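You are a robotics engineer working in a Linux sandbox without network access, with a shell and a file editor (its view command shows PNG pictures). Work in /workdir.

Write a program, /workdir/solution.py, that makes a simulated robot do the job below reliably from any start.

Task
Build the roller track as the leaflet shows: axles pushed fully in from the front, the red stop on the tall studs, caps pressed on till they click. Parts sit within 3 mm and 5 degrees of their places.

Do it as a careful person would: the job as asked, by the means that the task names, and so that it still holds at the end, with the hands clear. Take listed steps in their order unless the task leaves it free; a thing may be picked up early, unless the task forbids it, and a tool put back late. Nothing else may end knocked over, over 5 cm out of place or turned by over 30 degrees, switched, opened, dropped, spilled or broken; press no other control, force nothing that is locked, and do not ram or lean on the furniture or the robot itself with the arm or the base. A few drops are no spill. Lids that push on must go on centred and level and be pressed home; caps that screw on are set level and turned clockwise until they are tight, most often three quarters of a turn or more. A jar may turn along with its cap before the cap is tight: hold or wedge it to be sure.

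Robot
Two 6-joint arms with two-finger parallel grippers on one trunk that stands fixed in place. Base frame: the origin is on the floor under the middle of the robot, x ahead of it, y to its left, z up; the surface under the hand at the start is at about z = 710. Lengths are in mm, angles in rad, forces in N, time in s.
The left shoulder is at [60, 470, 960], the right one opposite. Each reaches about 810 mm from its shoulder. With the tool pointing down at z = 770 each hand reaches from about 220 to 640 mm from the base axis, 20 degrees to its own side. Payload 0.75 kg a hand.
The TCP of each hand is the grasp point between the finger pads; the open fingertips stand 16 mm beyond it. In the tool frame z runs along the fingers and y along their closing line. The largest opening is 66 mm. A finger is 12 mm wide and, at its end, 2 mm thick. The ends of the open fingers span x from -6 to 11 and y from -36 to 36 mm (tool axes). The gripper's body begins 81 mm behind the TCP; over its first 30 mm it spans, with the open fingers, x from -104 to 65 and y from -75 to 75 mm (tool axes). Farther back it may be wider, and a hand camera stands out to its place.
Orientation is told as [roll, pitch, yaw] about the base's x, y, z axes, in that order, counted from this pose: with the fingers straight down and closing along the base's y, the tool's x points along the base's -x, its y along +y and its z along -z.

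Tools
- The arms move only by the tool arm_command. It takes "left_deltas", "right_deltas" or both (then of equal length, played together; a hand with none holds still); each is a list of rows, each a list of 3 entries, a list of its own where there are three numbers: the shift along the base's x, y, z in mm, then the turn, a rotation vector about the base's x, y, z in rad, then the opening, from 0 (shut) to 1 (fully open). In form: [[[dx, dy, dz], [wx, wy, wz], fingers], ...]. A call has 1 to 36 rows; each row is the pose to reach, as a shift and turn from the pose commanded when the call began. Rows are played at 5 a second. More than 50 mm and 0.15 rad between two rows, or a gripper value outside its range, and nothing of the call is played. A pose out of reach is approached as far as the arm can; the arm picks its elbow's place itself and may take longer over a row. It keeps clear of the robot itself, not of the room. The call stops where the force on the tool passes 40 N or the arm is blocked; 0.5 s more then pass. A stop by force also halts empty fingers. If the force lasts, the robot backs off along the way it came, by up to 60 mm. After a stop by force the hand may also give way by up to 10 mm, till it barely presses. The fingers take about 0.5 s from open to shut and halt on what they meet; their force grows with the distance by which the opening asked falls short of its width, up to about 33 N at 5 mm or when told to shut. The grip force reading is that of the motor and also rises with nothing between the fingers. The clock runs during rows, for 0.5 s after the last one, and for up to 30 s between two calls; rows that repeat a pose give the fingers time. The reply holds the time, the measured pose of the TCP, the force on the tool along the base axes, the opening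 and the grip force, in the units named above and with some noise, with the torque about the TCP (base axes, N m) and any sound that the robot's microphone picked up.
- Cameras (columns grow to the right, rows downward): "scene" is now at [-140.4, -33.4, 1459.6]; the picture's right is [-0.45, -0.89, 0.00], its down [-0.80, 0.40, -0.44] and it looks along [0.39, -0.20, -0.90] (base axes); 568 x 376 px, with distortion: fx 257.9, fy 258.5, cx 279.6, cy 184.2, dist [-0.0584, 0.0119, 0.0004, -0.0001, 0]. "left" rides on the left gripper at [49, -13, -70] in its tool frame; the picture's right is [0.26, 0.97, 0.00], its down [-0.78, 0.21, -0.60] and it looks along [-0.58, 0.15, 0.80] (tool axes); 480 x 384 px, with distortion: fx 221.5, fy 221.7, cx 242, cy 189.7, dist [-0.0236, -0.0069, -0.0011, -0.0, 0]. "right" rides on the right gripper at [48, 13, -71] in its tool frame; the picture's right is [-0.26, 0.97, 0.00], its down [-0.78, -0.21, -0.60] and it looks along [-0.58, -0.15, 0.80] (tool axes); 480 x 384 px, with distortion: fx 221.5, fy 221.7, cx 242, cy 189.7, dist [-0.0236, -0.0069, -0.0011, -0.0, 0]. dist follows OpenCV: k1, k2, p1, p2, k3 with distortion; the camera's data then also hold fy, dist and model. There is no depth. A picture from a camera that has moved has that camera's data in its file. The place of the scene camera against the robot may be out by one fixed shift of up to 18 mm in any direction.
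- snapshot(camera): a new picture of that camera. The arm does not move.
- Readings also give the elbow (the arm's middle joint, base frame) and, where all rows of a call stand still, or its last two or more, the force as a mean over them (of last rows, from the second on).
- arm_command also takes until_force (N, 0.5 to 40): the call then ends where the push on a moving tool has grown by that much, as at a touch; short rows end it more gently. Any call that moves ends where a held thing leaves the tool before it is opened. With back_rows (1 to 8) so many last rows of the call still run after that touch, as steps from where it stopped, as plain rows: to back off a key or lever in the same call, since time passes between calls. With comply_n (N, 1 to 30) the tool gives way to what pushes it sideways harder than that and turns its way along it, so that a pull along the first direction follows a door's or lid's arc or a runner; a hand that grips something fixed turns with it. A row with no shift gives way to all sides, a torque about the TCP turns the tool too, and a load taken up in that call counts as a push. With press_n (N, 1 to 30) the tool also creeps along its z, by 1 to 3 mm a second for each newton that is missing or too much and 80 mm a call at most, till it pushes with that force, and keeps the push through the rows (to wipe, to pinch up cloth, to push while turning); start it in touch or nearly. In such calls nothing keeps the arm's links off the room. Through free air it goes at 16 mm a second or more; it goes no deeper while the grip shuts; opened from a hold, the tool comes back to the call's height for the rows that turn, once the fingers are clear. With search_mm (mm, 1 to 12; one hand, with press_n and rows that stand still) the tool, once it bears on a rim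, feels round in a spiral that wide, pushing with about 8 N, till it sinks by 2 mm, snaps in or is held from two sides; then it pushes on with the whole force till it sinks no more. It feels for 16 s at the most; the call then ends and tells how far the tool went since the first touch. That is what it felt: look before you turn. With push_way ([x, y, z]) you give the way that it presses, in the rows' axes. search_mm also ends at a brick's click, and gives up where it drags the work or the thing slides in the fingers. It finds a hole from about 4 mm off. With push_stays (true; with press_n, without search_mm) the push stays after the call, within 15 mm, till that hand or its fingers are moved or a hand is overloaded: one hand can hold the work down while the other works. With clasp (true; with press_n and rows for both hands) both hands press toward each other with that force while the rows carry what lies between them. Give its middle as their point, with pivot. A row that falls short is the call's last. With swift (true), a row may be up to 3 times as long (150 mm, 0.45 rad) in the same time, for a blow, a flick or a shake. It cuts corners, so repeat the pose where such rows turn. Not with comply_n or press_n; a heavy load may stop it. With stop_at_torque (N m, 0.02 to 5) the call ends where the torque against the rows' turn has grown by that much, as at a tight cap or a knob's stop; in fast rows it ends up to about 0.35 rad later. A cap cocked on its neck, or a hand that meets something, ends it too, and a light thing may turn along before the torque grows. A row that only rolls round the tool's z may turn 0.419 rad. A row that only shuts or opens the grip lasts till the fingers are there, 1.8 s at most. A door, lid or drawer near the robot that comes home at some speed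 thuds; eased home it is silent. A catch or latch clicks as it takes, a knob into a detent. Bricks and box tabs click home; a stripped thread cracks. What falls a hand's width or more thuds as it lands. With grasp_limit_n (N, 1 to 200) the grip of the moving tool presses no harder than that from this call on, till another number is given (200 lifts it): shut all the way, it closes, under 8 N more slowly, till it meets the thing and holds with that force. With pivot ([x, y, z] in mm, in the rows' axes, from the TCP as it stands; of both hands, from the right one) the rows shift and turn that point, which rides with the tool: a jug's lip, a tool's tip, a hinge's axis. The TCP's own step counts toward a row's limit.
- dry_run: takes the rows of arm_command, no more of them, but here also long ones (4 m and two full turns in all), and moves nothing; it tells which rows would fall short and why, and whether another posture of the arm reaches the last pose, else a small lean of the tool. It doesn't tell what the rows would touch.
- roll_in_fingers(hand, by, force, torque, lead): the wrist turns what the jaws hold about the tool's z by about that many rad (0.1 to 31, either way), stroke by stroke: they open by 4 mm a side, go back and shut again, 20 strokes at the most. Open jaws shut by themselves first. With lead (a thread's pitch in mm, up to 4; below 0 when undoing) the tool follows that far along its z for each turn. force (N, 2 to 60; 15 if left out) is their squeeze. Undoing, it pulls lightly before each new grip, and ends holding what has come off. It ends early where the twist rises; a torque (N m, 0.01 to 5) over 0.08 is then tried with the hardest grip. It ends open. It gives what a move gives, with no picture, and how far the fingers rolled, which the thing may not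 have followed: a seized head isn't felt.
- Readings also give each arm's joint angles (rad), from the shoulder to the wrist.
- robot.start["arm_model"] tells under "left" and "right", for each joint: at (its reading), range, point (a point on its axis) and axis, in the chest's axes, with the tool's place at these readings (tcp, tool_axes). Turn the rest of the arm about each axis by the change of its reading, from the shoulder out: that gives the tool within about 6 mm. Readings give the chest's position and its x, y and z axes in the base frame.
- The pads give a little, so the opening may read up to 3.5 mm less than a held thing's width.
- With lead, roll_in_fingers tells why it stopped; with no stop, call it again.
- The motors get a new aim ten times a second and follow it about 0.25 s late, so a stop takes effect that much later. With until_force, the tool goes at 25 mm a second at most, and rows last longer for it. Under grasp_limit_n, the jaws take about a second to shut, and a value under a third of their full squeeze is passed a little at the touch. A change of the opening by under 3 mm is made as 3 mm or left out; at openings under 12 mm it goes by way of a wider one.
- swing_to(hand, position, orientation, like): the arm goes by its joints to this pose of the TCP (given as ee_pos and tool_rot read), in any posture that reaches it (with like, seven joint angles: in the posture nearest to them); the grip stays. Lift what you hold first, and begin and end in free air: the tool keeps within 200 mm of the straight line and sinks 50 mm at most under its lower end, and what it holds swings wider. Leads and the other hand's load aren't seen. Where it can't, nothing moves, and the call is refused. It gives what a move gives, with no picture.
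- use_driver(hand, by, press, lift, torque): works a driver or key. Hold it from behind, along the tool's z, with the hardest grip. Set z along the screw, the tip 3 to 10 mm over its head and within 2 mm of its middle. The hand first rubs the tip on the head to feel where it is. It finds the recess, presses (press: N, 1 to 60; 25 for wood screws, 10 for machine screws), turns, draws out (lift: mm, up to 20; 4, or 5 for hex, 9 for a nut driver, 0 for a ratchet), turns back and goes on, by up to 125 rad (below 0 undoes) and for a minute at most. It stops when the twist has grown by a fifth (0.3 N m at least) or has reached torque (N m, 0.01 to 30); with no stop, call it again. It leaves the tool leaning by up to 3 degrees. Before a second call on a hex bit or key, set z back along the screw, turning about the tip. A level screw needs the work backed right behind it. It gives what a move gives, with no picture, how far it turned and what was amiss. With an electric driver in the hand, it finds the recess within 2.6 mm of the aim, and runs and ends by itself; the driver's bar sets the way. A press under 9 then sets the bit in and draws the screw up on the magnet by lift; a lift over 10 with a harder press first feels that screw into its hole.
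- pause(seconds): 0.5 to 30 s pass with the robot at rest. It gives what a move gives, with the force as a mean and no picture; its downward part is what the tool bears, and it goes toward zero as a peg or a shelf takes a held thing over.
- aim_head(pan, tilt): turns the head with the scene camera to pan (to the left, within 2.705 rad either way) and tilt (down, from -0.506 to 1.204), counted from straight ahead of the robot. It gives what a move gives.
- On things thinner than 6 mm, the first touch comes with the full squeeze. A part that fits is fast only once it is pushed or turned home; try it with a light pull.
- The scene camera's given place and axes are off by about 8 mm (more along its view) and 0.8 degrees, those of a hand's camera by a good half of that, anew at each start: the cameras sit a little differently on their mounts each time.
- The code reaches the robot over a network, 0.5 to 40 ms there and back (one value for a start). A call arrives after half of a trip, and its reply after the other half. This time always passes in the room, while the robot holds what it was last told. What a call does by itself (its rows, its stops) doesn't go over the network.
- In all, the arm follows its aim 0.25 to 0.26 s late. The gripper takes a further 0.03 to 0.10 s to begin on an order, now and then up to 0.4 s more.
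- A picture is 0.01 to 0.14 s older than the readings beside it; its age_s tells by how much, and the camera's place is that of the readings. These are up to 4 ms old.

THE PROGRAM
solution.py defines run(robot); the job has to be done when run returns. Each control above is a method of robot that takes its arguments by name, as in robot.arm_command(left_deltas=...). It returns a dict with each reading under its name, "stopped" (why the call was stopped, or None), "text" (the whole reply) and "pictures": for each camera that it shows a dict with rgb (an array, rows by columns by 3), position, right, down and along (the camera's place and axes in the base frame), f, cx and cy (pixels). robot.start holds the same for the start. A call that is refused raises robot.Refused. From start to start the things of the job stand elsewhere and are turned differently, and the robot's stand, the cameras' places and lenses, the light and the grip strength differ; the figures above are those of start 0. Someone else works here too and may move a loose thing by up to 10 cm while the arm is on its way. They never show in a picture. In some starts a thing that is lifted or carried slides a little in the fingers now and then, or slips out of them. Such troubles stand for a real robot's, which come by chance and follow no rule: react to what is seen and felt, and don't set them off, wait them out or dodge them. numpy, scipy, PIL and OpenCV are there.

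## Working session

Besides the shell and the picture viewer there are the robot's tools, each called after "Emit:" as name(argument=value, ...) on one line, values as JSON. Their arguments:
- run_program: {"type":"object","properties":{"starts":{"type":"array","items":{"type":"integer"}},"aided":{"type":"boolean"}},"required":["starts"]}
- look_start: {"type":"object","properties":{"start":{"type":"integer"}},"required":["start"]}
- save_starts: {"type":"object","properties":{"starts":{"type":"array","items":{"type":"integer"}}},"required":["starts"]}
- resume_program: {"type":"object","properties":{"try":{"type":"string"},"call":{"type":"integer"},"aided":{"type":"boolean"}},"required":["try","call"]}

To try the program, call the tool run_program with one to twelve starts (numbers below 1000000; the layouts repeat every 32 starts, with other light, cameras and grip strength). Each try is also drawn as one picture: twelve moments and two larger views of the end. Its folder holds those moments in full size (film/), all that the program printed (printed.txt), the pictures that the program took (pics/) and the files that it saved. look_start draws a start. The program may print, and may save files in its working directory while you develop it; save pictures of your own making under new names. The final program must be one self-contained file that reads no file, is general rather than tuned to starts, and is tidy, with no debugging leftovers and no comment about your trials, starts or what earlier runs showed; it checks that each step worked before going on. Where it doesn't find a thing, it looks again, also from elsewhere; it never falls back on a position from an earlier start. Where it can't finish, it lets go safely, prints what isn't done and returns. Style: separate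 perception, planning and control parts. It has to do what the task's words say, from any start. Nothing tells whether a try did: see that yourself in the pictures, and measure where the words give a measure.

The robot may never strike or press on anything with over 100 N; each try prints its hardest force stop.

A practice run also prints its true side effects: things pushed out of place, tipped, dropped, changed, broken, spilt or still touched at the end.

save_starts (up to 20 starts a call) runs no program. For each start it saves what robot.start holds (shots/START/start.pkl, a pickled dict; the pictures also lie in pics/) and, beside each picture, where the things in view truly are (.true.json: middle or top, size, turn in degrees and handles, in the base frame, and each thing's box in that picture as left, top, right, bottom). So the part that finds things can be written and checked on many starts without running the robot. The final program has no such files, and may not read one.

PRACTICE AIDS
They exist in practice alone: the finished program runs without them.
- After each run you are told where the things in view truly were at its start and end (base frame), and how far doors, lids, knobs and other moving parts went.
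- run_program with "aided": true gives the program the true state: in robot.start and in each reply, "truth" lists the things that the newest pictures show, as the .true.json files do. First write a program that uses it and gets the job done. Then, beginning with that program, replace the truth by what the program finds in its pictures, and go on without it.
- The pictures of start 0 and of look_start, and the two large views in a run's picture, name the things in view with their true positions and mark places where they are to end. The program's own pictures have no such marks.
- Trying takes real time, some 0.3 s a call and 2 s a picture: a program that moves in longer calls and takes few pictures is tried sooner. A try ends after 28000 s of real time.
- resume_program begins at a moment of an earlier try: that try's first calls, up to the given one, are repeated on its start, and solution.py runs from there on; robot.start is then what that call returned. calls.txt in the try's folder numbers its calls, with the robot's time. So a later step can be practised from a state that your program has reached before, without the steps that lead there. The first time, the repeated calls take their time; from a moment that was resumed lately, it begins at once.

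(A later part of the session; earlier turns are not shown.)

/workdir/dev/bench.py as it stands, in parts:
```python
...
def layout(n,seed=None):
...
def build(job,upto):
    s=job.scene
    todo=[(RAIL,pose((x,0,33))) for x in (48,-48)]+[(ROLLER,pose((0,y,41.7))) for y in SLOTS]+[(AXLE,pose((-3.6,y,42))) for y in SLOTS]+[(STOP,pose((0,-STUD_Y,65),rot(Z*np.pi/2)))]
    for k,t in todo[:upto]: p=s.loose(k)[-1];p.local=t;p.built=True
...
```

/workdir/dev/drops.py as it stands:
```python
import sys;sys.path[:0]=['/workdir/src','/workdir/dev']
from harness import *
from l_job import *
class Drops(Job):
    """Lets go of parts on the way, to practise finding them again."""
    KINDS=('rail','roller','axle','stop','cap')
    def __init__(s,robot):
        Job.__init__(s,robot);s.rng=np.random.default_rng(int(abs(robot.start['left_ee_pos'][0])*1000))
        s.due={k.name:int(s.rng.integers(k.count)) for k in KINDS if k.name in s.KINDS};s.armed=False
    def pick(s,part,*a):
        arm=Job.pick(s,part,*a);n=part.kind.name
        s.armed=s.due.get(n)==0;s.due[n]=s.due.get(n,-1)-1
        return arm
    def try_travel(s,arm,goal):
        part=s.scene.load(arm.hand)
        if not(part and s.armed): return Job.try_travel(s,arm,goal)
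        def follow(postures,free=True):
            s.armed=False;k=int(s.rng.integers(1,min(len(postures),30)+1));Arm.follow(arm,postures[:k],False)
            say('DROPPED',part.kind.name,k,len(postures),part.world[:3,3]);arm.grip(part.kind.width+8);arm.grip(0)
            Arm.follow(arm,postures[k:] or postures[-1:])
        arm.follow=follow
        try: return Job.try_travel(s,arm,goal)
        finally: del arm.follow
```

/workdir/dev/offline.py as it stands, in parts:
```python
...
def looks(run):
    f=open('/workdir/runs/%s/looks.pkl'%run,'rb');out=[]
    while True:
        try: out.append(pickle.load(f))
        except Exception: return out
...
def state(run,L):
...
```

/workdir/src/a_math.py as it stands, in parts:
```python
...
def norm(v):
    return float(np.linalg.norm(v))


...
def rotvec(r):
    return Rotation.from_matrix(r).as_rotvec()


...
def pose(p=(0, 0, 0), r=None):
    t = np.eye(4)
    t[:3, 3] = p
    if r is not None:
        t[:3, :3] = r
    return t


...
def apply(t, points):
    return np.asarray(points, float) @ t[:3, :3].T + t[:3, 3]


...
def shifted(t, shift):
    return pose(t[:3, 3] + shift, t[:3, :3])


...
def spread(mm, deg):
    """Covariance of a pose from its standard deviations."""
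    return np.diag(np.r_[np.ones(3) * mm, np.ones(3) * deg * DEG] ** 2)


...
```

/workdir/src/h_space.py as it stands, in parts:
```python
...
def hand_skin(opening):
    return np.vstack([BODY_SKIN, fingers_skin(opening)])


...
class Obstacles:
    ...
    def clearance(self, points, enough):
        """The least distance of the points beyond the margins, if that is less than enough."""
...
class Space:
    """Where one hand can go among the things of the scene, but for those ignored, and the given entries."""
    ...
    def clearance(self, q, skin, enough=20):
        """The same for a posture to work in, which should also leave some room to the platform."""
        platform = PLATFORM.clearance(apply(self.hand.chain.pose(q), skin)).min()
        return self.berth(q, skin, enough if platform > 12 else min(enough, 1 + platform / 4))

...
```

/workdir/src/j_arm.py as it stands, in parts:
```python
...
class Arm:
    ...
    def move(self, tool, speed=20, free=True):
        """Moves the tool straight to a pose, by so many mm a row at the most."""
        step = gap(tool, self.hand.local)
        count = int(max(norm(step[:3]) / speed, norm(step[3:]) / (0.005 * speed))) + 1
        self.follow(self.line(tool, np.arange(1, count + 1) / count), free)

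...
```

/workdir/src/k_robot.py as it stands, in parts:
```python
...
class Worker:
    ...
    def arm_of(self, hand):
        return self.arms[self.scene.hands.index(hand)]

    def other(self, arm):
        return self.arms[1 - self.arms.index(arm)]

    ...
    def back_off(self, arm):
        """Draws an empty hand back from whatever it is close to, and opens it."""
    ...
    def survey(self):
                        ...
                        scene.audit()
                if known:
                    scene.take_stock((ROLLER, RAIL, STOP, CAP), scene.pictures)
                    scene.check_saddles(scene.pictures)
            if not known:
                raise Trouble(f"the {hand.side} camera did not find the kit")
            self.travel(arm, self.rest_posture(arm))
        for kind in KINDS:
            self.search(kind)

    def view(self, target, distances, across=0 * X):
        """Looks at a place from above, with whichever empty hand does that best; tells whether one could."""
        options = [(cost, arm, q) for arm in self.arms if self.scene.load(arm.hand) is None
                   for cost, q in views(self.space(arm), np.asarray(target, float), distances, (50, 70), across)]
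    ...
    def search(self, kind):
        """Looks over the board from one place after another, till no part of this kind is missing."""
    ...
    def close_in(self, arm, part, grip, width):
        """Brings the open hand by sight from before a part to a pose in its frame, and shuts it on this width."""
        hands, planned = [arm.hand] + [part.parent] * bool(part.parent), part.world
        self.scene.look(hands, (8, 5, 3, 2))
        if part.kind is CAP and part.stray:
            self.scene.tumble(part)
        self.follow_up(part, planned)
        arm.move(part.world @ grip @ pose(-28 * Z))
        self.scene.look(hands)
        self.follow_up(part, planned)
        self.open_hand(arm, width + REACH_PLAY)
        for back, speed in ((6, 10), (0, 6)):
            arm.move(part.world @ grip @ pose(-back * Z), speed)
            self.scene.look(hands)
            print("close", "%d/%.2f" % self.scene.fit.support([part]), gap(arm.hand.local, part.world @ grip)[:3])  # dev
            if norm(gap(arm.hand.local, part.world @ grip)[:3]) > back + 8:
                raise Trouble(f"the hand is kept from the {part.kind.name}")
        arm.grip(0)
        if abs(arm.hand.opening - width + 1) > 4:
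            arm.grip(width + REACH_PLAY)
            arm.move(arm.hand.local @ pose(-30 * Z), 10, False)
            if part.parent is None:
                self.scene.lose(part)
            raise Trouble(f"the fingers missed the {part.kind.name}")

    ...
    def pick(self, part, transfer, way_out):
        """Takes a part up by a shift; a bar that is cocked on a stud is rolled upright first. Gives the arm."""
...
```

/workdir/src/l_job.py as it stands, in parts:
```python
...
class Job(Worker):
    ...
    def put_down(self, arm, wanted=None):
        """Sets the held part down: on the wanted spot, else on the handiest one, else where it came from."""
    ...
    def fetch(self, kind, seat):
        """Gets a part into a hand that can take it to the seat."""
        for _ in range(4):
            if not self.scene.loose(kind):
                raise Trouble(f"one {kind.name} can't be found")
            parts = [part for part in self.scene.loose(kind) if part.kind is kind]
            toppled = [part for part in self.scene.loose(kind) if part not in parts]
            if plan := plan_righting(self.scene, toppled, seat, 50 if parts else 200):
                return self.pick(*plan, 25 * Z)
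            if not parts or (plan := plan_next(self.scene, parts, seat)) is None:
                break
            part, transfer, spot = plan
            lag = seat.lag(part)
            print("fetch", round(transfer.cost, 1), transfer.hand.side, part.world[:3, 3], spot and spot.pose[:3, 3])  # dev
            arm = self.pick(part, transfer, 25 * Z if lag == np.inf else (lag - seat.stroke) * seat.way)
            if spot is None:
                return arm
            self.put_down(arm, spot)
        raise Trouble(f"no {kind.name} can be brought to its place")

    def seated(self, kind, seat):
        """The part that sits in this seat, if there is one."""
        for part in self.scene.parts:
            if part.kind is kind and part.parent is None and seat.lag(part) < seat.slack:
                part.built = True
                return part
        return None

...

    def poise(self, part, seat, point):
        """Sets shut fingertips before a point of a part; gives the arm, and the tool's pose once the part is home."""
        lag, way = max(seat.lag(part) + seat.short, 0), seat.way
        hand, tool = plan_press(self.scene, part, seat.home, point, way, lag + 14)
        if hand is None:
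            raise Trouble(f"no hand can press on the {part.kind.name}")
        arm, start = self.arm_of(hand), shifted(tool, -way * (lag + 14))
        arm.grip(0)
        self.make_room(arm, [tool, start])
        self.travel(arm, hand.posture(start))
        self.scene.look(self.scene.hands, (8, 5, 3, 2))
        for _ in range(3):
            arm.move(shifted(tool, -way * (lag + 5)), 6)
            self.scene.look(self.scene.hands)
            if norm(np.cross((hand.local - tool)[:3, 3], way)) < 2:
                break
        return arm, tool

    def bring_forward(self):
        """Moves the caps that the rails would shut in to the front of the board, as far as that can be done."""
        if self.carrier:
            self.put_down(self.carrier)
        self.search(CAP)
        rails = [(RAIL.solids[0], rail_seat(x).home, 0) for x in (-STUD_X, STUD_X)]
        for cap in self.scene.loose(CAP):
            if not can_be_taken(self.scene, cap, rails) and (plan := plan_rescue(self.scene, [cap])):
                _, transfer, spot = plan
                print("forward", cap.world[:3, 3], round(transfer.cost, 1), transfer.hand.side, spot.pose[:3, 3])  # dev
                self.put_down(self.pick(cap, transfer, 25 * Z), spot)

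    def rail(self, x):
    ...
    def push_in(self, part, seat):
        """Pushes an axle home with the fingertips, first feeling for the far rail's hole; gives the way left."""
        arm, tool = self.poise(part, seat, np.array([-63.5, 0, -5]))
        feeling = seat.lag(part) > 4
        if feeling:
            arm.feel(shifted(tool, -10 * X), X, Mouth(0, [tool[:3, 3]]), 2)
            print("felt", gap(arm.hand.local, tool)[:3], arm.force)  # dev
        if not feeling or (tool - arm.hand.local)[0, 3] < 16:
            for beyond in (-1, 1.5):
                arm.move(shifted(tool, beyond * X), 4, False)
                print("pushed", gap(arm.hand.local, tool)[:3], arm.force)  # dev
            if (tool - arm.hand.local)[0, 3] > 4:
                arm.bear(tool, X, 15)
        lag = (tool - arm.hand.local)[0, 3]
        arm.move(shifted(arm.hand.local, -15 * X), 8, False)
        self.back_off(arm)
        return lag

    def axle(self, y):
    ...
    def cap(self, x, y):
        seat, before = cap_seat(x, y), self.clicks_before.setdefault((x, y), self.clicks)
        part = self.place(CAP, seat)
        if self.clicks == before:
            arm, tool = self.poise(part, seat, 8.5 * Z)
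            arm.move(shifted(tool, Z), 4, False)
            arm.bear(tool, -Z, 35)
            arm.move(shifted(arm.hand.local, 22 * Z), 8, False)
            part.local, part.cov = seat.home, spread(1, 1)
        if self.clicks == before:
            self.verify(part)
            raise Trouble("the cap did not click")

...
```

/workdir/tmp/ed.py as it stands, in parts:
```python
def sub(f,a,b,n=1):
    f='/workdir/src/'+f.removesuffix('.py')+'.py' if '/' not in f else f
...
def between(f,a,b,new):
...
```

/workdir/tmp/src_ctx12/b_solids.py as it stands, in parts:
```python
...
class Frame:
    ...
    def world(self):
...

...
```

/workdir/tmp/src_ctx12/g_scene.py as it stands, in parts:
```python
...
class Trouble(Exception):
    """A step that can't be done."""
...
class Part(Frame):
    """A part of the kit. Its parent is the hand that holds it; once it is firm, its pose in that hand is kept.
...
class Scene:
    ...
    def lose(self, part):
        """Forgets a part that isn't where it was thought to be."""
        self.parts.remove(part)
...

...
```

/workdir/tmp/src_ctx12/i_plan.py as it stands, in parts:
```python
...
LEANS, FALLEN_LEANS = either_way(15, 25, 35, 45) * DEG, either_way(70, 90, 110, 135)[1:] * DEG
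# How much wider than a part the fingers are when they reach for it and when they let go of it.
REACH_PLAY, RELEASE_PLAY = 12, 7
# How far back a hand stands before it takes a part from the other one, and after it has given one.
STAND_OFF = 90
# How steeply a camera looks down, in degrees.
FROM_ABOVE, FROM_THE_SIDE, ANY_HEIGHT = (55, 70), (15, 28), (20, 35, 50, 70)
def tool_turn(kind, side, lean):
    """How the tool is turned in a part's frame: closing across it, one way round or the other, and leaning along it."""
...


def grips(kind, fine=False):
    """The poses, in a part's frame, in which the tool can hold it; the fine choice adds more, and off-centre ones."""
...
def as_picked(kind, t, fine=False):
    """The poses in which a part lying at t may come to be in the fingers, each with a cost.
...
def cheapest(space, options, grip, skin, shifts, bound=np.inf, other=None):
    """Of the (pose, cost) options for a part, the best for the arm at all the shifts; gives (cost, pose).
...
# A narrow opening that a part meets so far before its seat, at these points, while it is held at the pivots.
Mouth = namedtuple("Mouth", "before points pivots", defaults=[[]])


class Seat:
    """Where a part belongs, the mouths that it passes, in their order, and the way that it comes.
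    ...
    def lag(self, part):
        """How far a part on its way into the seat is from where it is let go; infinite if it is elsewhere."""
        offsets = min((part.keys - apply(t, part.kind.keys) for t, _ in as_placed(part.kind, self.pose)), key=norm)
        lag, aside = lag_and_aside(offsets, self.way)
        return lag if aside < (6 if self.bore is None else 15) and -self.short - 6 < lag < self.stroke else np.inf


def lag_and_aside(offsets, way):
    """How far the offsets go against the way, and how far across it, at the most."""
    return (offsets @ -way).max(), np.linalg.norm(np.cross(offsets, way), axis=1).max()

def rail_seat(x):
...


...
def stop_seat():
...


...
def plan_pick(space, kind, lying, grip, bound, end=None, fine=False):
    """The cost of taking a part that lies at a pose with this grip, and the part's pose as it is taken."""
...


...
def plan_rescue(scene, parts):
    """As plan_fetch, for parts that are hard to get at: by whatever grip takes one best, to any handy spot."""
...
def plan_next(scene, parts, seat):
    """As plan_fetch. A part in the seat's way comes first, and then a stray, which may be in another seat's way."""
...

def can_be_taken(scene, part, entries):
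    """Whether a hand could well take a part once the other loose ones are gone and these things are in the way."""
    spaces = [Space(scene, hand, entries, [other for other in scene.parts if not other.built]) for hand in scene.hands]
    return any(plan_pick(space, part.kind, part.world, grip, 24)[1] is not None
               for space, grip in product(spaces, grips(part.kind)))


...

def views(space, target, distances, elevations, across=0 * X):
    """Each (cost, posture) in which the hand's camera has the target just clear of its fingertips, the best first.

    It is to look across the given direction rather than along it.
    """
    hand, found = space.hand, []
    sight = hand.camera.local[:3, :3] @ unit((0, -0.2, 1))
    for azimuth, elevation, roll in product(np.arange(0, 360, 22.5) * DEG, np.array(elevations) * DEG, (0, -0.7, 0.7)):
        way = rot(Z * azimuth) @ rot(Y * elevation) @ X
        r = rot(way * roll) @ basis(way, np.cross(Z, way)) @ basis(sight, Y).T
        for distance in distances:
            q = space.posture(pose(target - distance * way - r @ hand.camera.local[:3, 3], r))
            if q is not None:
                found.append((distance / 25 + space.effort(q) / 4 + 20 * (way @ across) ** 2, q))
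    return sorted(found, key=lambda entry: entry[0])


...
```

View /workdir/tmp/m.png

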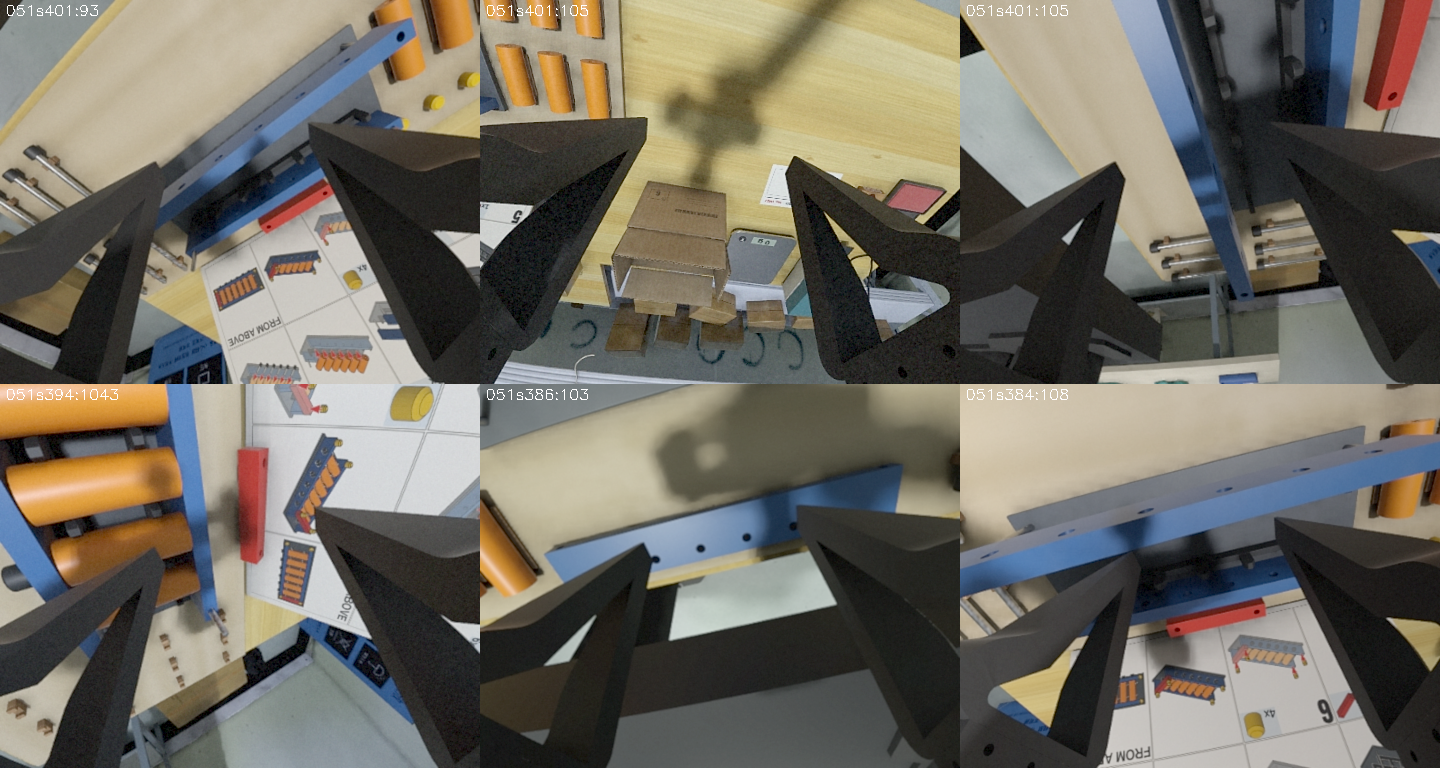

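```bash
cd /workdir && cp -r src tmp/src_049 && cat > tmp/e2.py <<'EOF'
from ed import *
sub('i_plan','''Mouth = namedtuple("Mouth", "before points pivots", defaults=[[]])
''','''Mouth = namedtuple("Mouth", "before points pivots", defaults=[[]])
# Shut fingertips push a part by so much, till they are at a point of a frame; they go down or along the frame's x.
Push = namedtuple("Push", "part lag frame point way")
''')
sub('i_plan','''-self.short - 6 < lag < self.stroke else np.inf
''','''-self.short - 6 < lag < self.stroke else np.inf

    def push(self, part, point):
        """The push on a point of a part that takes it all the way home."""
        return Push(part, max(self.lag(part) + self.short, 0), self.home, point, self.way)
''')
between('i_plan','def can_be_taken','def views','''def is_handy(spaces, kind, lying, fine=False):
    """Whether a hand could well take a part that lies at a pose."""
    return any(plan_pick(space, kind, lying, grip, 24, fine=fine)[1] is not None
               for space, grip in product(spaces, grips(kind, fine)))


def can_be_taken(scene, part, entries):
    """Whether a hand could well take a part once the other loose ones are gone and these things are in the way."""
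    loose = [other for other in scene.parts if not other.built]
    return is_handy([Space(scene, hand, entries, loose) for hand in scene.hands], part.kind, part.world)


def plan_press(scene, push):
    """The best hand for a push, and its pose at the end. It leans as it would for a cap, or for an axle."""
    like, best = CAP if push.way[2] else AXLE, (np.inf, None, None)
    shifts = np.linspace(0, -(push.lag + PUSH_PLAY) * push.frame[:3, :3] @ push.way, 3 + int(push.lag) // 40)
    for hand, side, lean in product(scene.hands, (1, -1), LEANS):
        r = tool_turn(like, side, lean)
        if r[:, 2] @ push.way > 0.25:
            corner = (FINGER_X + np.clip(25 * r[:, 0] @ push.way, -4.9, 4.9), 0, FINGER_END)
            grip, space = pose(push.point - r @ corner, r), Space(scene, hand, (), [push.part])
            cost, t = cheapest(space, as_picked(like, push.frame), grip, hand_skin(0), shifts, best[0])
            if t is not None:
                best = (cost, hand, t @ grip)
    return best[1:]


def plan_shove(scene, parts):
    """The shortest push that takes one of these parts to where it is handy, and its pose there; None if none does."""
    for lag, part, turn in product((30, 60, 120), parts, np.arange(4) * np.pi / 2):
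        level = X if part.kind is CAP else min(part.world[:3, :2].T, key=lambda axis: abs(axis[2]))
        r = rot(Z * (turn + np.arctan2(level[1], level[0])))
        way, middle, skin = r[:, 0], part.world[:3, 3], apply(part.world, part.kind.skin)
        point = middle + way * (lag + ((skin - middle) @ way).min()) - max(middle[2] - skin[:, 2].min() - 15, 0) * Z
        push, goal = Push(part, lag, pose(point, r), 0 * X, X), shifted(part.world, lag * way)
        spaces = [Space(scene, hand, (), [part]) for hand in scene.hands]
        swept = np.vstack([skin + 4 * Z + distance * way for distance in range(10, lag + 1, 10)])
        if BOARD.clearance(goal[None, :3, 3] * (1, 1, 0))[0] < 15 and spaces[0].obstacles.clearance(swept, 0) > -2:
            if plan_press(scene, push)[0] and is_handy(spaces, part.kind, goal, True):
                return push, goal
    return None


def plan_levelling(parts, seat):
    """The push that levels a bar that hangs aslant on a seat's studs, and its pose then; None if none hangs there."""
    for part in parts:
        if part.kind.twin and norm((part.world - seat.home)[:2, 3]) < 12 and abs(part.world[2, 1]) > 1.5 * DEG:
            low, high = sorted(part.keys, key=lambda key: key[2])
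            height, point = 2 * part.kind.rest[2, 3], 0.85 * high + 0.15 * low
            push = Push(part, point[2] - low[2], pose(np.r_[point[:2], low[2] + height]), 0 * X, -Z)
            return push, shifted(seat.home, (low[2] + height / 2 - seat.home[2, 3]) * Z)
    return None


''')
sub('i_plan','''REACH_PLAY, RELEASE_PLAY = 12, 7
''','''REACH_PLAY, RELEASE_PLAY = 12, 7
# How far before a part the fingertips stand when they are about to push it.
PUSH_PLAY = 14
''')
between('l_job','    def poise(','        arm.grip(0)','''    def poise(self, push):
        """Sets shut fingertips before the part that they are to push; gives the arm, and the tool's pose at the end."""
        lag, way = push.lag, push.frame[:3, :3] @ push.way
        hand, tool = plan_press(self.scene, push)
        if hand is None:
            raise Trouble(f"no hand can press on the {push.part.kind.name}")
        arm, start = self.arm_of(hand), shifted(tool, -way * (lag + PUSH_PLAY))
''')
sub('l_job','''        return arm, tool

''','''        return arm, tool

    def shove(self, push, goal):
        """Pushes a part about to a pose, and finds it anew."""
        print("shove", push.part.kind.name, push.lag, push.part.world[:3, 3], goal[:3, 3])  # dev
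        arm, tool = self.poise(push)
        arm.move(tool, 5, False)
        push.part.local = goal
        arm.move(shifted(arm.hand.local, 15 * Z - 10 * push.frame[:3, :3] @ push.way), 8, False)
        self.back_off(arm)
        self.scene.lose(push.part)
        self.search(push.part.kind.proper)

''')
sub('l_job','self.poise(part, seat, np.array([-63.5, 0, -5]))','self.poise(seat.push(part, np.array([-63.5, 0, -5])))')
sub('l_job','self.poise(part, seat, 8.5 * Z)','self.poise(seat.push(part, 8.5 * Z))')
between('l_job','''            if not parts or (plan := plan_next''','''        raise Trouble(f"no {kind.name} can be brought''','''            if parts and (plan := plan_next(self.scene, parts, seat)):
                part, transfer, spot = plan
                lag = seat.lag(part)
                print("fetch", round(transfer.cost, 1), transfer.hand.side, part.world[:3, 3], spot and spot.pose[:3, 3])  # dev
                arm = self.pick(part, transfer, 25 * Z if lag == np.inf else (lag - seat.stroke) * seat.way)
                if spot is None:
                    return arm
                self.put_down(arm, spot)
            elif plan := plan_shove(self.scene, self.scene.loose(kind)):
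                self.shove(*plan)
            else:
                break
''')
sub('l_job','''            self.search(kind)
            if part := self.seated(kind, seat):
''','''            self.search(kind)
            if plan := plan_levelling(self.scene.loose(kind), seat):
                self.shove(*plan)
            if part := self.seated(kind, seat):
''')
EOF
PYTHONPATH=$PYTHONPATH:tmp:dev python3 tmp/e2.py && cat > tmp/d3.py <<'EOF'
from bench import *
import i_plan
for run,n,kind,seat in [('051_start386',103,RAIL,rail_seat(-48)),('051_start389',454,ROLLER,None),('051_start394',1043,STOP,stop_seat()),('051_start403',63,RAIL,rail_seat(48)),('051_start401',93,RAIL,rail_seat(-48))]:
    Ls=[L for L in looks(run) if L['n']>=n] or looks(run)[-1:]
    s,_=state(run,Ls[min(1,len(Ls)-1)])
    print(run,[(p.kind.width,p.world[:3,3],rotvec(p.world[:3,:3])/DEG) for p in s.loose(kind)])
    t=time.time();plan=plan_levelling(s.loose(kind),seat) if '401' in run else plan_shove(s,s.loose(kind))
    if plan:
        h,tool=plan_press(s,plan[0]);print('   ',plan[0].lag,plan[0].frame[:3,3],plan[1][:3,3],h.side,tool[:3,2]*100,round(time.time()-t))
    else: print('    none',round(time.time()-t))
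EOF
PYTHONPATH=$PYTHONPATH:tmp:dev python3 tmp/d3.py; sed -n 100,150p dev/harness.py
```

```text
051_start386 []
    none 0
051_start389 [(30, array([-0.5, 20.5, 40.7]), array([-35.2,   0. ,  -0.1])), (30, array([-130.2,  258.2,   15. ]), array([-0.1,  0.1, -0.3])), (30, array([-130.3,  228.7,   15.2]), array([ 0.2, -0.1, -0.2]))]
    30 [-120.2  258.2   15. ] [-160.2  258.4   15. ] left [-26.  -24.9 -93.3] 1
051_start394 []
    none 0
051_start403 [(14, array([-160.5,    0.3,   21. ]), array([-0. , -0.2, -0. ])), (14, array([-140.4,   77.2,   37.8]), array([ 6. , -0.1,  2.6]))]
    30 [-160.5  125.3   14.9] [-160.5  -29.7   21. ] left [ 55.4 -25.9 -79.1] 2
051_start401 [(14, array([-49. ,   1.8,  90.8]), array([-5. , -1.3,  0.1]))]
    21.374339694167695 [-48.4 -99.8  99.3] [-48.    0.   78.3] right [   0.    0. -100.] 0
    for a in job.arms:
        if not hasattr(a,'clicks'): a.clicks=0
    for p in job.scene.parts: p.solids=p.kind.solids;p.firm=getattr(p,'firm',False)
    job.scene.kit.solids,job.scene.room.solids=kit_solids(),room_solids()
    for h in job.scene.hands:
        h.solids=hand_solids()+[camera_solid()]
        for f,s in zip(h.fingers,(-1,1)): f.solids=finger_solids(s)
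    return job
def main(robot,f):
    for m in list(sys.modules.values()):
        if getattr(m,'__file__',None) and '/workdir/src' in m.__file__: m.print=say
    pickle.dump({k:v for k,v in robot.start.items() if k!='truth'},open('start.pkl','wb'))
    try: f(Spy(robot))
    except Exception: say(traceback.format_exc());builtins._print(traceback.format_exc().splitlines()[-1][:200])
    else: builtins._print(' '*1500)

try:
    import ctypes,glob
        lib=ctypes.CDLL(f)
        for n in('openblas_set_num_threads','openblas_set_num_threads64_','scipy_openblas_set_num_threads','scipy_openblas_set_num_threads64_'):
            if hasattr(lib,n): getattr(lib,n)(1)
except Exception as e: say('threads',e)
def find_checkpoint(robot):
    t=robot.start['time']
    for d in sorted(glob.glob('/workdir/runs/*/ck/index.txt'),reverse=True):
        for l in open(d):
            n,tt,k,q=l.split()
            if abs(float(tt)-t)<60 and q==str(robot.start.get('right_joint angles')).replace(' ','')+str(robot.start.get('left_joint angles')).replace(' ',''): return os.path.dirname(d)+'/%04d.pkl'%int(n),int(k)
def steps(robot,Job,first=None,last=99):
    k0=0
    if robot.start.get('time',1)>0: path,k0=find_checkpoint(robot);w=load(path,robot);say('resumed',path)
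    else: w=Job(robot)
    todo=[(kind,step,a,c) for _,kind,step,turns in w.stages() for c,a in enumerate(turns)]
    for k,(kind,step,a,c) in enumerate(todo):
        if k0<=k<=last and (first is None or k==0 or k in first):
            say('=== step',k,step.__name__,np.array(a))
            if reason:=w.persist(step,*a):
                say('FAILED',k,reason);builtins._print('FAILED',k,reason[:80])
                if k==0 or kind and len(w.scene.built(kind))<=c: break
            r=robot.pause(seconds=0.5);w.scene.read(r);save(w,'%s; resume call %d'%(step.__name__,STATE['n']))
            open('ck/index.txt','a').write('%d %f %d %s\n'%(STATE['n'],r['time'],k+1,(str(r['right_joint angles'])+str(r['left_joint angles'])).replace(' ','')))
    say('=== retire',w.persist(w.retire))
    return w
Part.stray=False
```

```bash
cd /workdir && grep -h "seek stop" runs/051_start394/log.txt | tail -9 | cut -c1-120; cat > tmp/d4.py <<'EOF'
from bench import *
def go(s,kind,tag):
    t=time.time();plan=plan_shove(s,s.loose(kind))
    if plan:
        h,tool=plan_press(s,plan[0]);print(tag,plan[0].lag,plan[0].frame[:3,3],plan[1][:3,3],h.side,tool[:3,2]*100,round(time.time()-t),flush=True)
    else: print(tag,'none',round(time.time()-t),flush=True)
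s,_=state('051_start386',looks('051_start386')[-1]);s.parts.append(Part(FLAT_RAIL,pose((-166.1,5.1,6.7)),spread(1,1)));go(s,RAIL,386)
for roll in (30,15,0,-15,-30):
    s,_=state('051_start394',looks('051_start394')[-1]);s.parts.append(Part(STOP,pose((126,-76.6,8.2),rot(Y*roll*DEG)),spread(1,1)));go(s,STOP,(394,roll))
for xy in ((122,205),(112,205),(105,180),(110,240)):
    job,c=layout(3,1);s=job.scene;build(job,15);s.parts=[p for p in s.parts if p.kind is not CAP]+[Part(CAP,pose(xy+(8.5,)),spread(1,1))]
    print('rescue',bool(plan_rescue(s,s.loose(CAP))));go(s,CAP,xy)
EOF
PYTHONPATH=$PYTHONPATH:tmp:dev python3 tmp/d4.py
```

```text
1043 1341.7 seek stop 20 [125.5 -76.6   9.3] [  0.6 -59.9   0.3] 3.77 302/0.86 0.8
1043 1341.7 seek stop 20 [125.1 -76.6   9.6] [ -0.5 -59.7   0. ] 2.85 306/0.84 0.8
1043 1341.7 seek stop 22.0 [123.4 -76.6   8.9] [-0.5 -0.  -0.3] 2.95 179/0.80 1
1043 1341.7 seek stop 22.0 [ 46.7 -24.3  23. ] [ -0.4   0.2 -20. ] 0.31 40/0.00 1
1043 1341.7 seek stop 22.0 [125.8 -76.7   8.4] [  0.4 -58.8   0.2] 3.93 264/0.97 0.8
1043 1341.7 seek stop 22.0 [126.  -76.6   8.1] [  0.  -59.5   0.2] 3.93 269/0.97 0.8
1043 1341.7 seek stop 22.0 [125.8 -76.7   8.5] [  0.5 -58.1   0.3] 3.87 256/0.96 0.8
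1043 1341.7 seek stop 22.0 [125.4 -76.7   9.4] [ 0.5 30.5  0.9] 2.65 282/0.90 0.8
1043 1341.7 seek stop 20 [101.4 -67.3  35.6] [-15.9 -20.  -13. ] 0.7 336/0.26 0.9
386 none 5
(394, 30) none 2
(394, 15) none 3
(394, 0) none 0
(394, -15) none 0
(394, -30) none 0
rescue False
(122, 205) none 0
rescue False
(112, 205) none 0
rescue False
(105, 180) none 0
rescue True
(110, 240) none 1
```

```bash
cd /workdir && cat > tmp/d5.py <<'EOF'
from bench import *
def why(scene,part,lags=(30,60,120)):
    for lag,turn in product(lags,np.arange(4)*np.pi/2):
        level = X if part.kind is CAP else min(part.world[:3, :2].T, key=lambda axis: abs(axis[2]))
        r = rot(Z * (turn + np.arctan2(level[1], level[0])))
        way, middle, skin = r[:, 0], part.world[:3, 3], apply(part.world, part.kind.skin)
        point = middle + way * (lag + ((skin - middle) @ way).min()) - max(middle[2] - skin[:, 2].min() - 15, 0) * Z
        push, goal = Push(part, lag, pose(point, r), 0 * X, X), shifted(part.world, lag * way)
        spaces = [Space(scene, hand, (), [part]) for hand in scene.hands]
        swept = np.vstack([skin + 4 * Z + distance * way for distance in range(10, lag + 1, 10)])
        a,b=BOARD.clearance(goal[None, :3, 3] * (1, 1, 0))[0],spaces[0].obstacles.clearance(swept, 0)
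        if a<15 and b>-6:
            h,_=plan_press(scene,push)
            c=min(plan_pick(sp,part.kind,goal,g,60,fine=True)[0] for sp,g in product(spaces,grips(part.kind,True)))
            print('  ',lag,way.round(),round(a),round(b,1),h and h.side,round(c),flush=True)
if __name__=='__main__':
    s,_=state('051_start386',looks('051_start386')[-1]);s.parts.append(Part(FLAT_RAIL,pose((-166.1,5.1,6.7)),spread(1,1)));print(386);why(s,s.parts[-1])
    s,_=state('051_start394',looks('051_start394')[-1]);s.parts.append(Part(STOP,pose((126,-76.6,8.2),rot(Y*30*DEG)),spread(1,1)));print(394);why(s,s.parts[-1])
    for xy in ((122,205),(105,180)):
        job,c=layout(3,1);s=job.scene;build(job,15);s.parts=[p for p in s.parts if p.kind is not CAP]+[Part(CAP,pose(xy+(8.5,)),spread(1,1))]
        print(xy);why(s,s.parts[-1])
EOF
PYTHONPATH=$PYTHONPATH:tmp:dev python3 tmp/d5.py
```

```text
386
   30 [1. 0. 0.] 0 0 None 2
   30 [0. 1. 0.] 0 -4.2 right 58
   30 [-1.  0.  0.] 0 0 right 60
   30 [-0. -1.  0.] 0 0 None 60
   60 [1. 0. 0.] 0 0 None 2
   60 [-0. -1.  0.] 0 -2.6 None 60
   120 [1. 0. 0.] 0 -3.7 None 60
   120 [-0. -1.  0.] 0 -2.6 None 60
394
   30 [0. 1. 0.] 7 0 right 60
   30 [-1.  0.  0.] 0 -2.3 None 60
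   30 [-0. -1.  0.] 7 0 None 60
   60 [0. 1. 0.] 7 0 None 60
   60 [-1.  0.  0.] 0 -2.3 None 60
   60 [-0. -1.  0.] 7 0 None 60
   120 [0. 1. 0.] 7 0 None 60
   120 [-1.  0.  0.] 0 -2.3 None 60
   120 [-0. -1.  0.] 7 0 None 18
(122, 205)
   30 [0. 1. 0.] 3 0 None 23
   30 [-1.  0.  0.] 0 0 None 18
   30 [-0. -1.  0.] 3 0 None 60
   60 [0. 1. 0.] 3 0 None 10
   60 [-1.  0.  0.] 0 0 None 8
   60 [-0. -1.  0.] 3 0 None 60
   120 [0. 1. 0.] 3 0 None 6
   120 [-1.  0.  0.] 0 0 None 6
   120 [-0. -1.  0.] 3 0 None 11
(105, 180)
   30 [0. 1. 0.] 0 0 None 25
   30 [-1.  0.  0.] 0 0 None 22
   30 [-0. -1.  0.] 0 0 None 60
   60 [0. 1. 0.] 0 0 None 10
   60 [-1.  0.  0.] 0 0 None 8
   60 [-0. -1.  0.] 0 0 None 60
   120 [0. 1. 0.] 0 0 None 5
   120 [-1.  0.  0.] 0 0 None 5
   120 [-0. -1.  0.] 0 0 None 7
```

```bash
cd /workdir && ls && wc -l src/* && diff -rq src tmp/src_049; cat dev/stub.py; cat dev/stub_drops.py
```

```text
build.py
dev
log.txt
pics
runs
shots
solution.py
src
start0
tmp
      0 src/__pycache__
     84 src/a_math.py
    108 src/b_solids.py
    113 src/c_model.py
    374 src/d_vision.py
     77 src/e_chain.py
     72 src/f_hand.py
    444 src/g_scene.py
    139 src/h_space.py
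    424 src/i_plan.py
    129 src/j_arm.py
    294 src/k_robot.py
    362 src/l_job.py
   2620 total
import sys;sys.path[:0]=['/workdir/src','/workdir/dev']
from harness import *
from l_job import *
def run(robot): main(robot, lambda r: steps(r, Job))
import sys;sys.path[:0]=['/workdir/src','/workdir/dev']
from drops import *
def run(robot): main(robot, lambda r: steps(r, Drops))wc: src/__pycache__: Is a directory
```

```bash
cd /workdir && diff -u tmp/src_049/i_plan.py src/i_plan.py; diff -u tmp/src_049/l_job.py src/l_job.py
```

```text
--- tmp/src_049/i_plan.py	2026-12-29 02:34:42.452257114 +0000
+++ src/i_plan.py	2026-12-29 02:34:42.484451872 +0000
@@ -4,6 +4,8 @@
 LEANS, FALLEN_LEANS = either_way(15, 25, 35, 45) * DEG, either_way(70, 90, 110, 135)[1:] * DEG
 # How much wider than a part the fingers are when they reach for it and when they let go of it.
 REACH_PLAY, RELEASE_PLAY = 12, 7
+# How far before a part the fingertips stand when they are about to push it.
+PUSH_PLAY = 14
 # How far back a hand stands before it takes a part from the other one, and after it has given one.
 STAND_OFF = 90
 # How steeply a camera looks down, in degrees.
@@ -90,6 +92,8 @@
 
 # A narrow opening that a part meets so far before its seat, at these points, while it is held at the pivots.
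 Mouth = namedtuple("Mouth", "before points pivots", defaults=[[]])
+# Shut fingertips push a part by so much, till they are at a point of a frame; they go down or along the frame's x.
+Push = namedtuple("Push", "part lag frame point way")
 
 
 class Seat:
@@ -116,6 +120,10 @@
         lag, aside = lag_and_aside(offsets, self.way)
         return lag if aside < (6 if self.bore is None else 15) and -self.short - 6 < lag < self.stroke else np.inf
 
+    def push(self, part, point):
+        """The push on a point of a part that takes it all the way home."""
+        return Push(part, max(self.lag(part) + self.short, 0), self.home, point, self.way)
+
 
 def lag_and_aside(offsets, way):
     """How far the offsets go against the way, and how far across it, at the most."""
@@ -313,31 +321,60 @@
     return best
 
 
+def is_handy(spaces, kind, lying, fine=False):
+    """Whether a hand could well take a part that lies at a pose."""
+    return any(plan_pick(space, kind, lying, grip, 24, fine=fine)[1] is not None
+               for space, grip in product(spaces, grips(kind, fine)))
+
+
 def can_be_taken(scene, part, entries):
     """Whether a hand could well take a part once the other loose ones are gone and these things are in the way."""
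-    spaces = [Space(scene, hand, entries, [other for other in scene.parts if not other.built]) for hand in scene.hands]
-    return any(plan_pick(space, part.kind, part.world, grip, 24)[1] is not None
-               for space, grip in product(spaces, grips(part.kind)))
+    loose = [other for other in scene.parts if not other.built]
+    return is_handy([Space(scene, hand, entries, loose) for hand in scene.hands], part.kind, part.world)
 
 
-def plan_press(scene, part, home, point, way, stroke):
-    """The best hand, and its pose at the end, for shut fingertips to push a point of a part along the way home.
-
-    The point and the way are in the part's frame.
-    """
-    best, shifts = (np.inf, None, None), np.linspace(0, -stroke * home[:3, :3] @ way, 3)
+def plan_press(scene, push):
+    """The best hand for a push, and its pose at the end. It leans as it would for a cap, or for an axle."""
+    like, best = CAP if push.way[2] else AXLE, (np.inf, None, None)
+    shifts = np.linspace(0, -(push.lag + PUSH_PLAY) * push.frame[:3, :3] @ push.way, 3 + int(push.lag) // 40)
     for hand, side, lean in product(scene.hands, (1, -1), LEANS):
-        r = tool_turn(part.kind, side, lean)
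-        if r[:, 2] @ way > 0.25:
-            corner = (FINGER_X + np.clip(25 * r[:, 0] @ way, -4.9, 4.9), 0, FINGER_END)
-            grip = pose(point - r @ corner, r)
-            cost, t = cheapest(Space(scene, hand, (), [part]), as_picked(part.kind, home), grip, hand_skin(0), shifts,
-                               best[0])
+        r = tool_turn(like, side, lean)
+        if r[:, 2] @ push.way > 0.25:
+            corner = (FINGER_X + np.clip(25 * r[:, 0] @ push.way, -4.9, 4.9), 0, FINGER_END)
+            grip, space = pose(push.point - r @ corner, r), Space(scene, hand, (), [push.part])
+            cost, t = cheapest(space, as_picked(like, push.frame), grip, hand_skin(0), shifts, best[0])
             if t is not None:
                 best = (cost, hand, t @ grip)
     return best[1:]
 
 
+def plan_shove(scene, parts):
+    """The shortest push that takes one of these parts to where it is handy, and its pose there; None if none does."""
+    for lag, part, turn in product((30, 60, 120), parts, np.arange(4) * np.pi / 2):
+        level = X if part.kind is CAP else min(part.world[:3, :2].T, key=lambda axis: abs(axis[2]))
+        r = rot(Z * (turn + np.arctan2(level[1], level[0])))
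+        way, middle, skin = r[:, 0], part.world[:3, 3], apply(part.world, part.kind.skin)
+        point = middle + way * (lag + ((skin - middle) @ way).min()) - max(middle[2] - skin[:, 2].min() - 15, 0) * Z
+        push, goal = Push(part, lag, pose(point, r), 0 * X, X), shifted(part.world, lag * way)
+        spaces = [Space(scene, hand, (), [part]) for hand in scene.hands]
+        swept = np.vstack([skin + 4 * Z + distance * way for distance in range(10, lag + 1, 10)])
+        if BOARD.clearance(goal[None, :3, 3] * (1, 1, 0))[0] < 15 and spaces[0].obstacles.clearance(swept, 0) > -2:
+            if plan_press(scene, push)[0] and is_handy(spaces, part.kind, goal, True):
+                return push, goal
+    return None
+
+
+def plan_levelling(parts, seat):
+    """The push that levels a bar that hangs aslant on a seat's studs, and its pose then; None if none hangs there."""
+    for part in parts:
+        if part.kind.twin and norm((part.world - seat.home)[:2, 3]) < 12 and abs(part.world[2, 1]) > 1.5 * DEG:
+            low, high = sorted(part.keys, key=lambda key: key[2])
+            height, point = 2 * part.kind.rest[2, 3], 0.85 * high + 0.15 * low
+            push = Push(part, point[2] - low[2], pose(np.r_[point[:2], low[2] + height]), 0 * X, -Z)
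+            return push, shifted(seat.home, (low[2] + height / 2 - seat.home[2, 3]) * Z)
+    return None
+
+
 def views(space, target, distances, elevations, across=0 * X):
     """Each (cost, posture) in which the hand's camera has the target just clear of its fingertips, the best first.
 
--- tmp/src_049/l_job.py	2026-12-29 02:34:42.452351964 +0000
+++ src/l_job.py	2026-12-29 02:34:42.485047392 +0000
@@ -143,15 +143,18 @@
             toppled = [part for part in self.scene.loose(kind) if part not in parts]
             if plan := plan_righting(self.scene, toppled, seat, 50 if parts else 200):
                 return self.pick(*plan, 25 * Z)
-            if not parts or (plan := plan_next(self.scene, parts, seat)) is None:
+            if parts and (plan := plan_next(self.scene, parts, seat)):
+                part, transfer, spot = plan
+                lag = seat.lag(part)
+                print("fetch", round(transfer.cost, 1), transfer.hand.side, part.world[:3, 3], spot and spot.pose[:3, 3])  # dev
+                arm = self.pick(part, transfer, 25 * Z if lag == np.inf else (lag - seat.stroke) * seat.way)
+                if spot is None:
+                    return arm
+                self.put_down(arm, spot)
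+            elif plan := plan_shove(self.scene, self.scene.loose(kind)):
+                self.shove(*plan)
+            else:
                 break
-            part, transfer, spot = plan
-            lag = seat.lag(part)
-            print("fetch", round(transfer.cost, 1), transfer.hand.side, part.world[:3, 3], spot and spot.pose[:3, 3])  # dev
-            arm = self.pick(part, transfer, 25 * Z if lag == np.inf else (lag - seat.stroke) * seat.way)
-            if spot is None:
-                return arm
-            self.put_down(arm, spot)
         raise Trouble(f"no {kind.name} can be brought to its place")
 
     def seated(self, kind, seat):
@@ -168,6 +171,8 @@
             self.put_down(self.carrier)
         if self.carrier is None:
             self.search(kind)
+            if plan := plan_levelling(self.scene.loose(kind), seat):
+                self.shove(*plan)
             if part := self.seated(kind, seat):
                 return part
         arm = self.carrier or self.fetch(kind, seat)
@@ -185,13 +190,13 @@
             raise Trouble(f"the {kind.name} did not stay in its place")
         return part
 
-    def poise(self, part, seat, point):
-        """Sets shut fingertips before a point of a part; gives the arm, and the tool's pose once the part is home."""
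-        lag, way = max(seat.lag(part) + seat.short, 0), seat.way
-        hand, tool = plan_press(self.scene, part, seat.home, point, way, lag + 14)
+    def poise(self, push):
+        """Sets shut fingertips before the part that they are to push; gives the arm, and the tool's pose at the end."""
+        lag, way = push.lag, push.frame[:3, :3] @ push.way
+        hand, tool = plan_press(self.scene, push)
         if hand is None:
-            raise Trouble(f"no hand can press on the {part.kind.name}")
-        arm, start = self.arm_of(hand), shifted(tool, -way * (lag + 14))
+            raise Trouble(f"no hand can press on the {push.part.kind.name}")
+        arm, start = self.arm_of(hand), shifted(tool, -way * (lag + PUSH_PLAY))
         arm.grip(0)
         self.make_room(arm, [tool, start])
         self.travel(arm, hand.posture(start))
@@ -203,6 +208,17 @@
                 break
         return arm, tool
 
+    def shove(self, push, goal):
+        """Pushes a part about to a pose, and finds it anew."""
+        print("shove", push.part.kind.name, push.lag, push.part.world[:3, 3], goal[:3, 3])  # dev
+        arm, tool = self.poise(push)
+        arm.move(tool, 5, False)
+        push.part.local = goal
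+        arm.move(shifted(arm.hand.local, 15 * Z - 10 * push.frame[:3, :3] @ push.way), 8, False)
+        self.back_off(arm)
+        self.scene.lose(push.part)
+        self.search(push.part.kind.proper)
+
     def bring_forward(self):
         """Moves the caps that the rails would shut in to the front of the board, as far as that can be done."""
         if self.carrier:
@@ -223,7 +239,7 @@
 
     def push_in(self, part, seat):
         """Pushes an axle home with the fingertips, first feeling for the far rail's hole; gives the way left."""
-        arm, tool = self.poise(part, seat, np.array([-63.5, 0, -5]))
+        arm, tool = self.poise(seat.push(part, np.array([-63.5, 0, -5])))
         feeling = seat.lag(part) > 4
         if feeling:
             arm.feel(shifted(tool, -10 * X), X, Mouth(0, [tool[:3, 3]]), 2)
@@ -261,7 +277,7 @@
         seat, before = cap_seat(x, y), self.clicks_before.setdefault((x, y), self.clicks)
         part = self.place(CAP, seat)
         if self.clicks == before:
-            arm, tool = self.poise(part, seat, 8.5 * Z)
+            arm, tool = self.poise(seat.push(part, 8.5 * Z))
             arm.move(shifted(tool, Z), 4, False)
             arm.bear(tool, -Z, 35)
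             arm.move(shifted(arm.hand.local, 22 * Z), 8, False)
```

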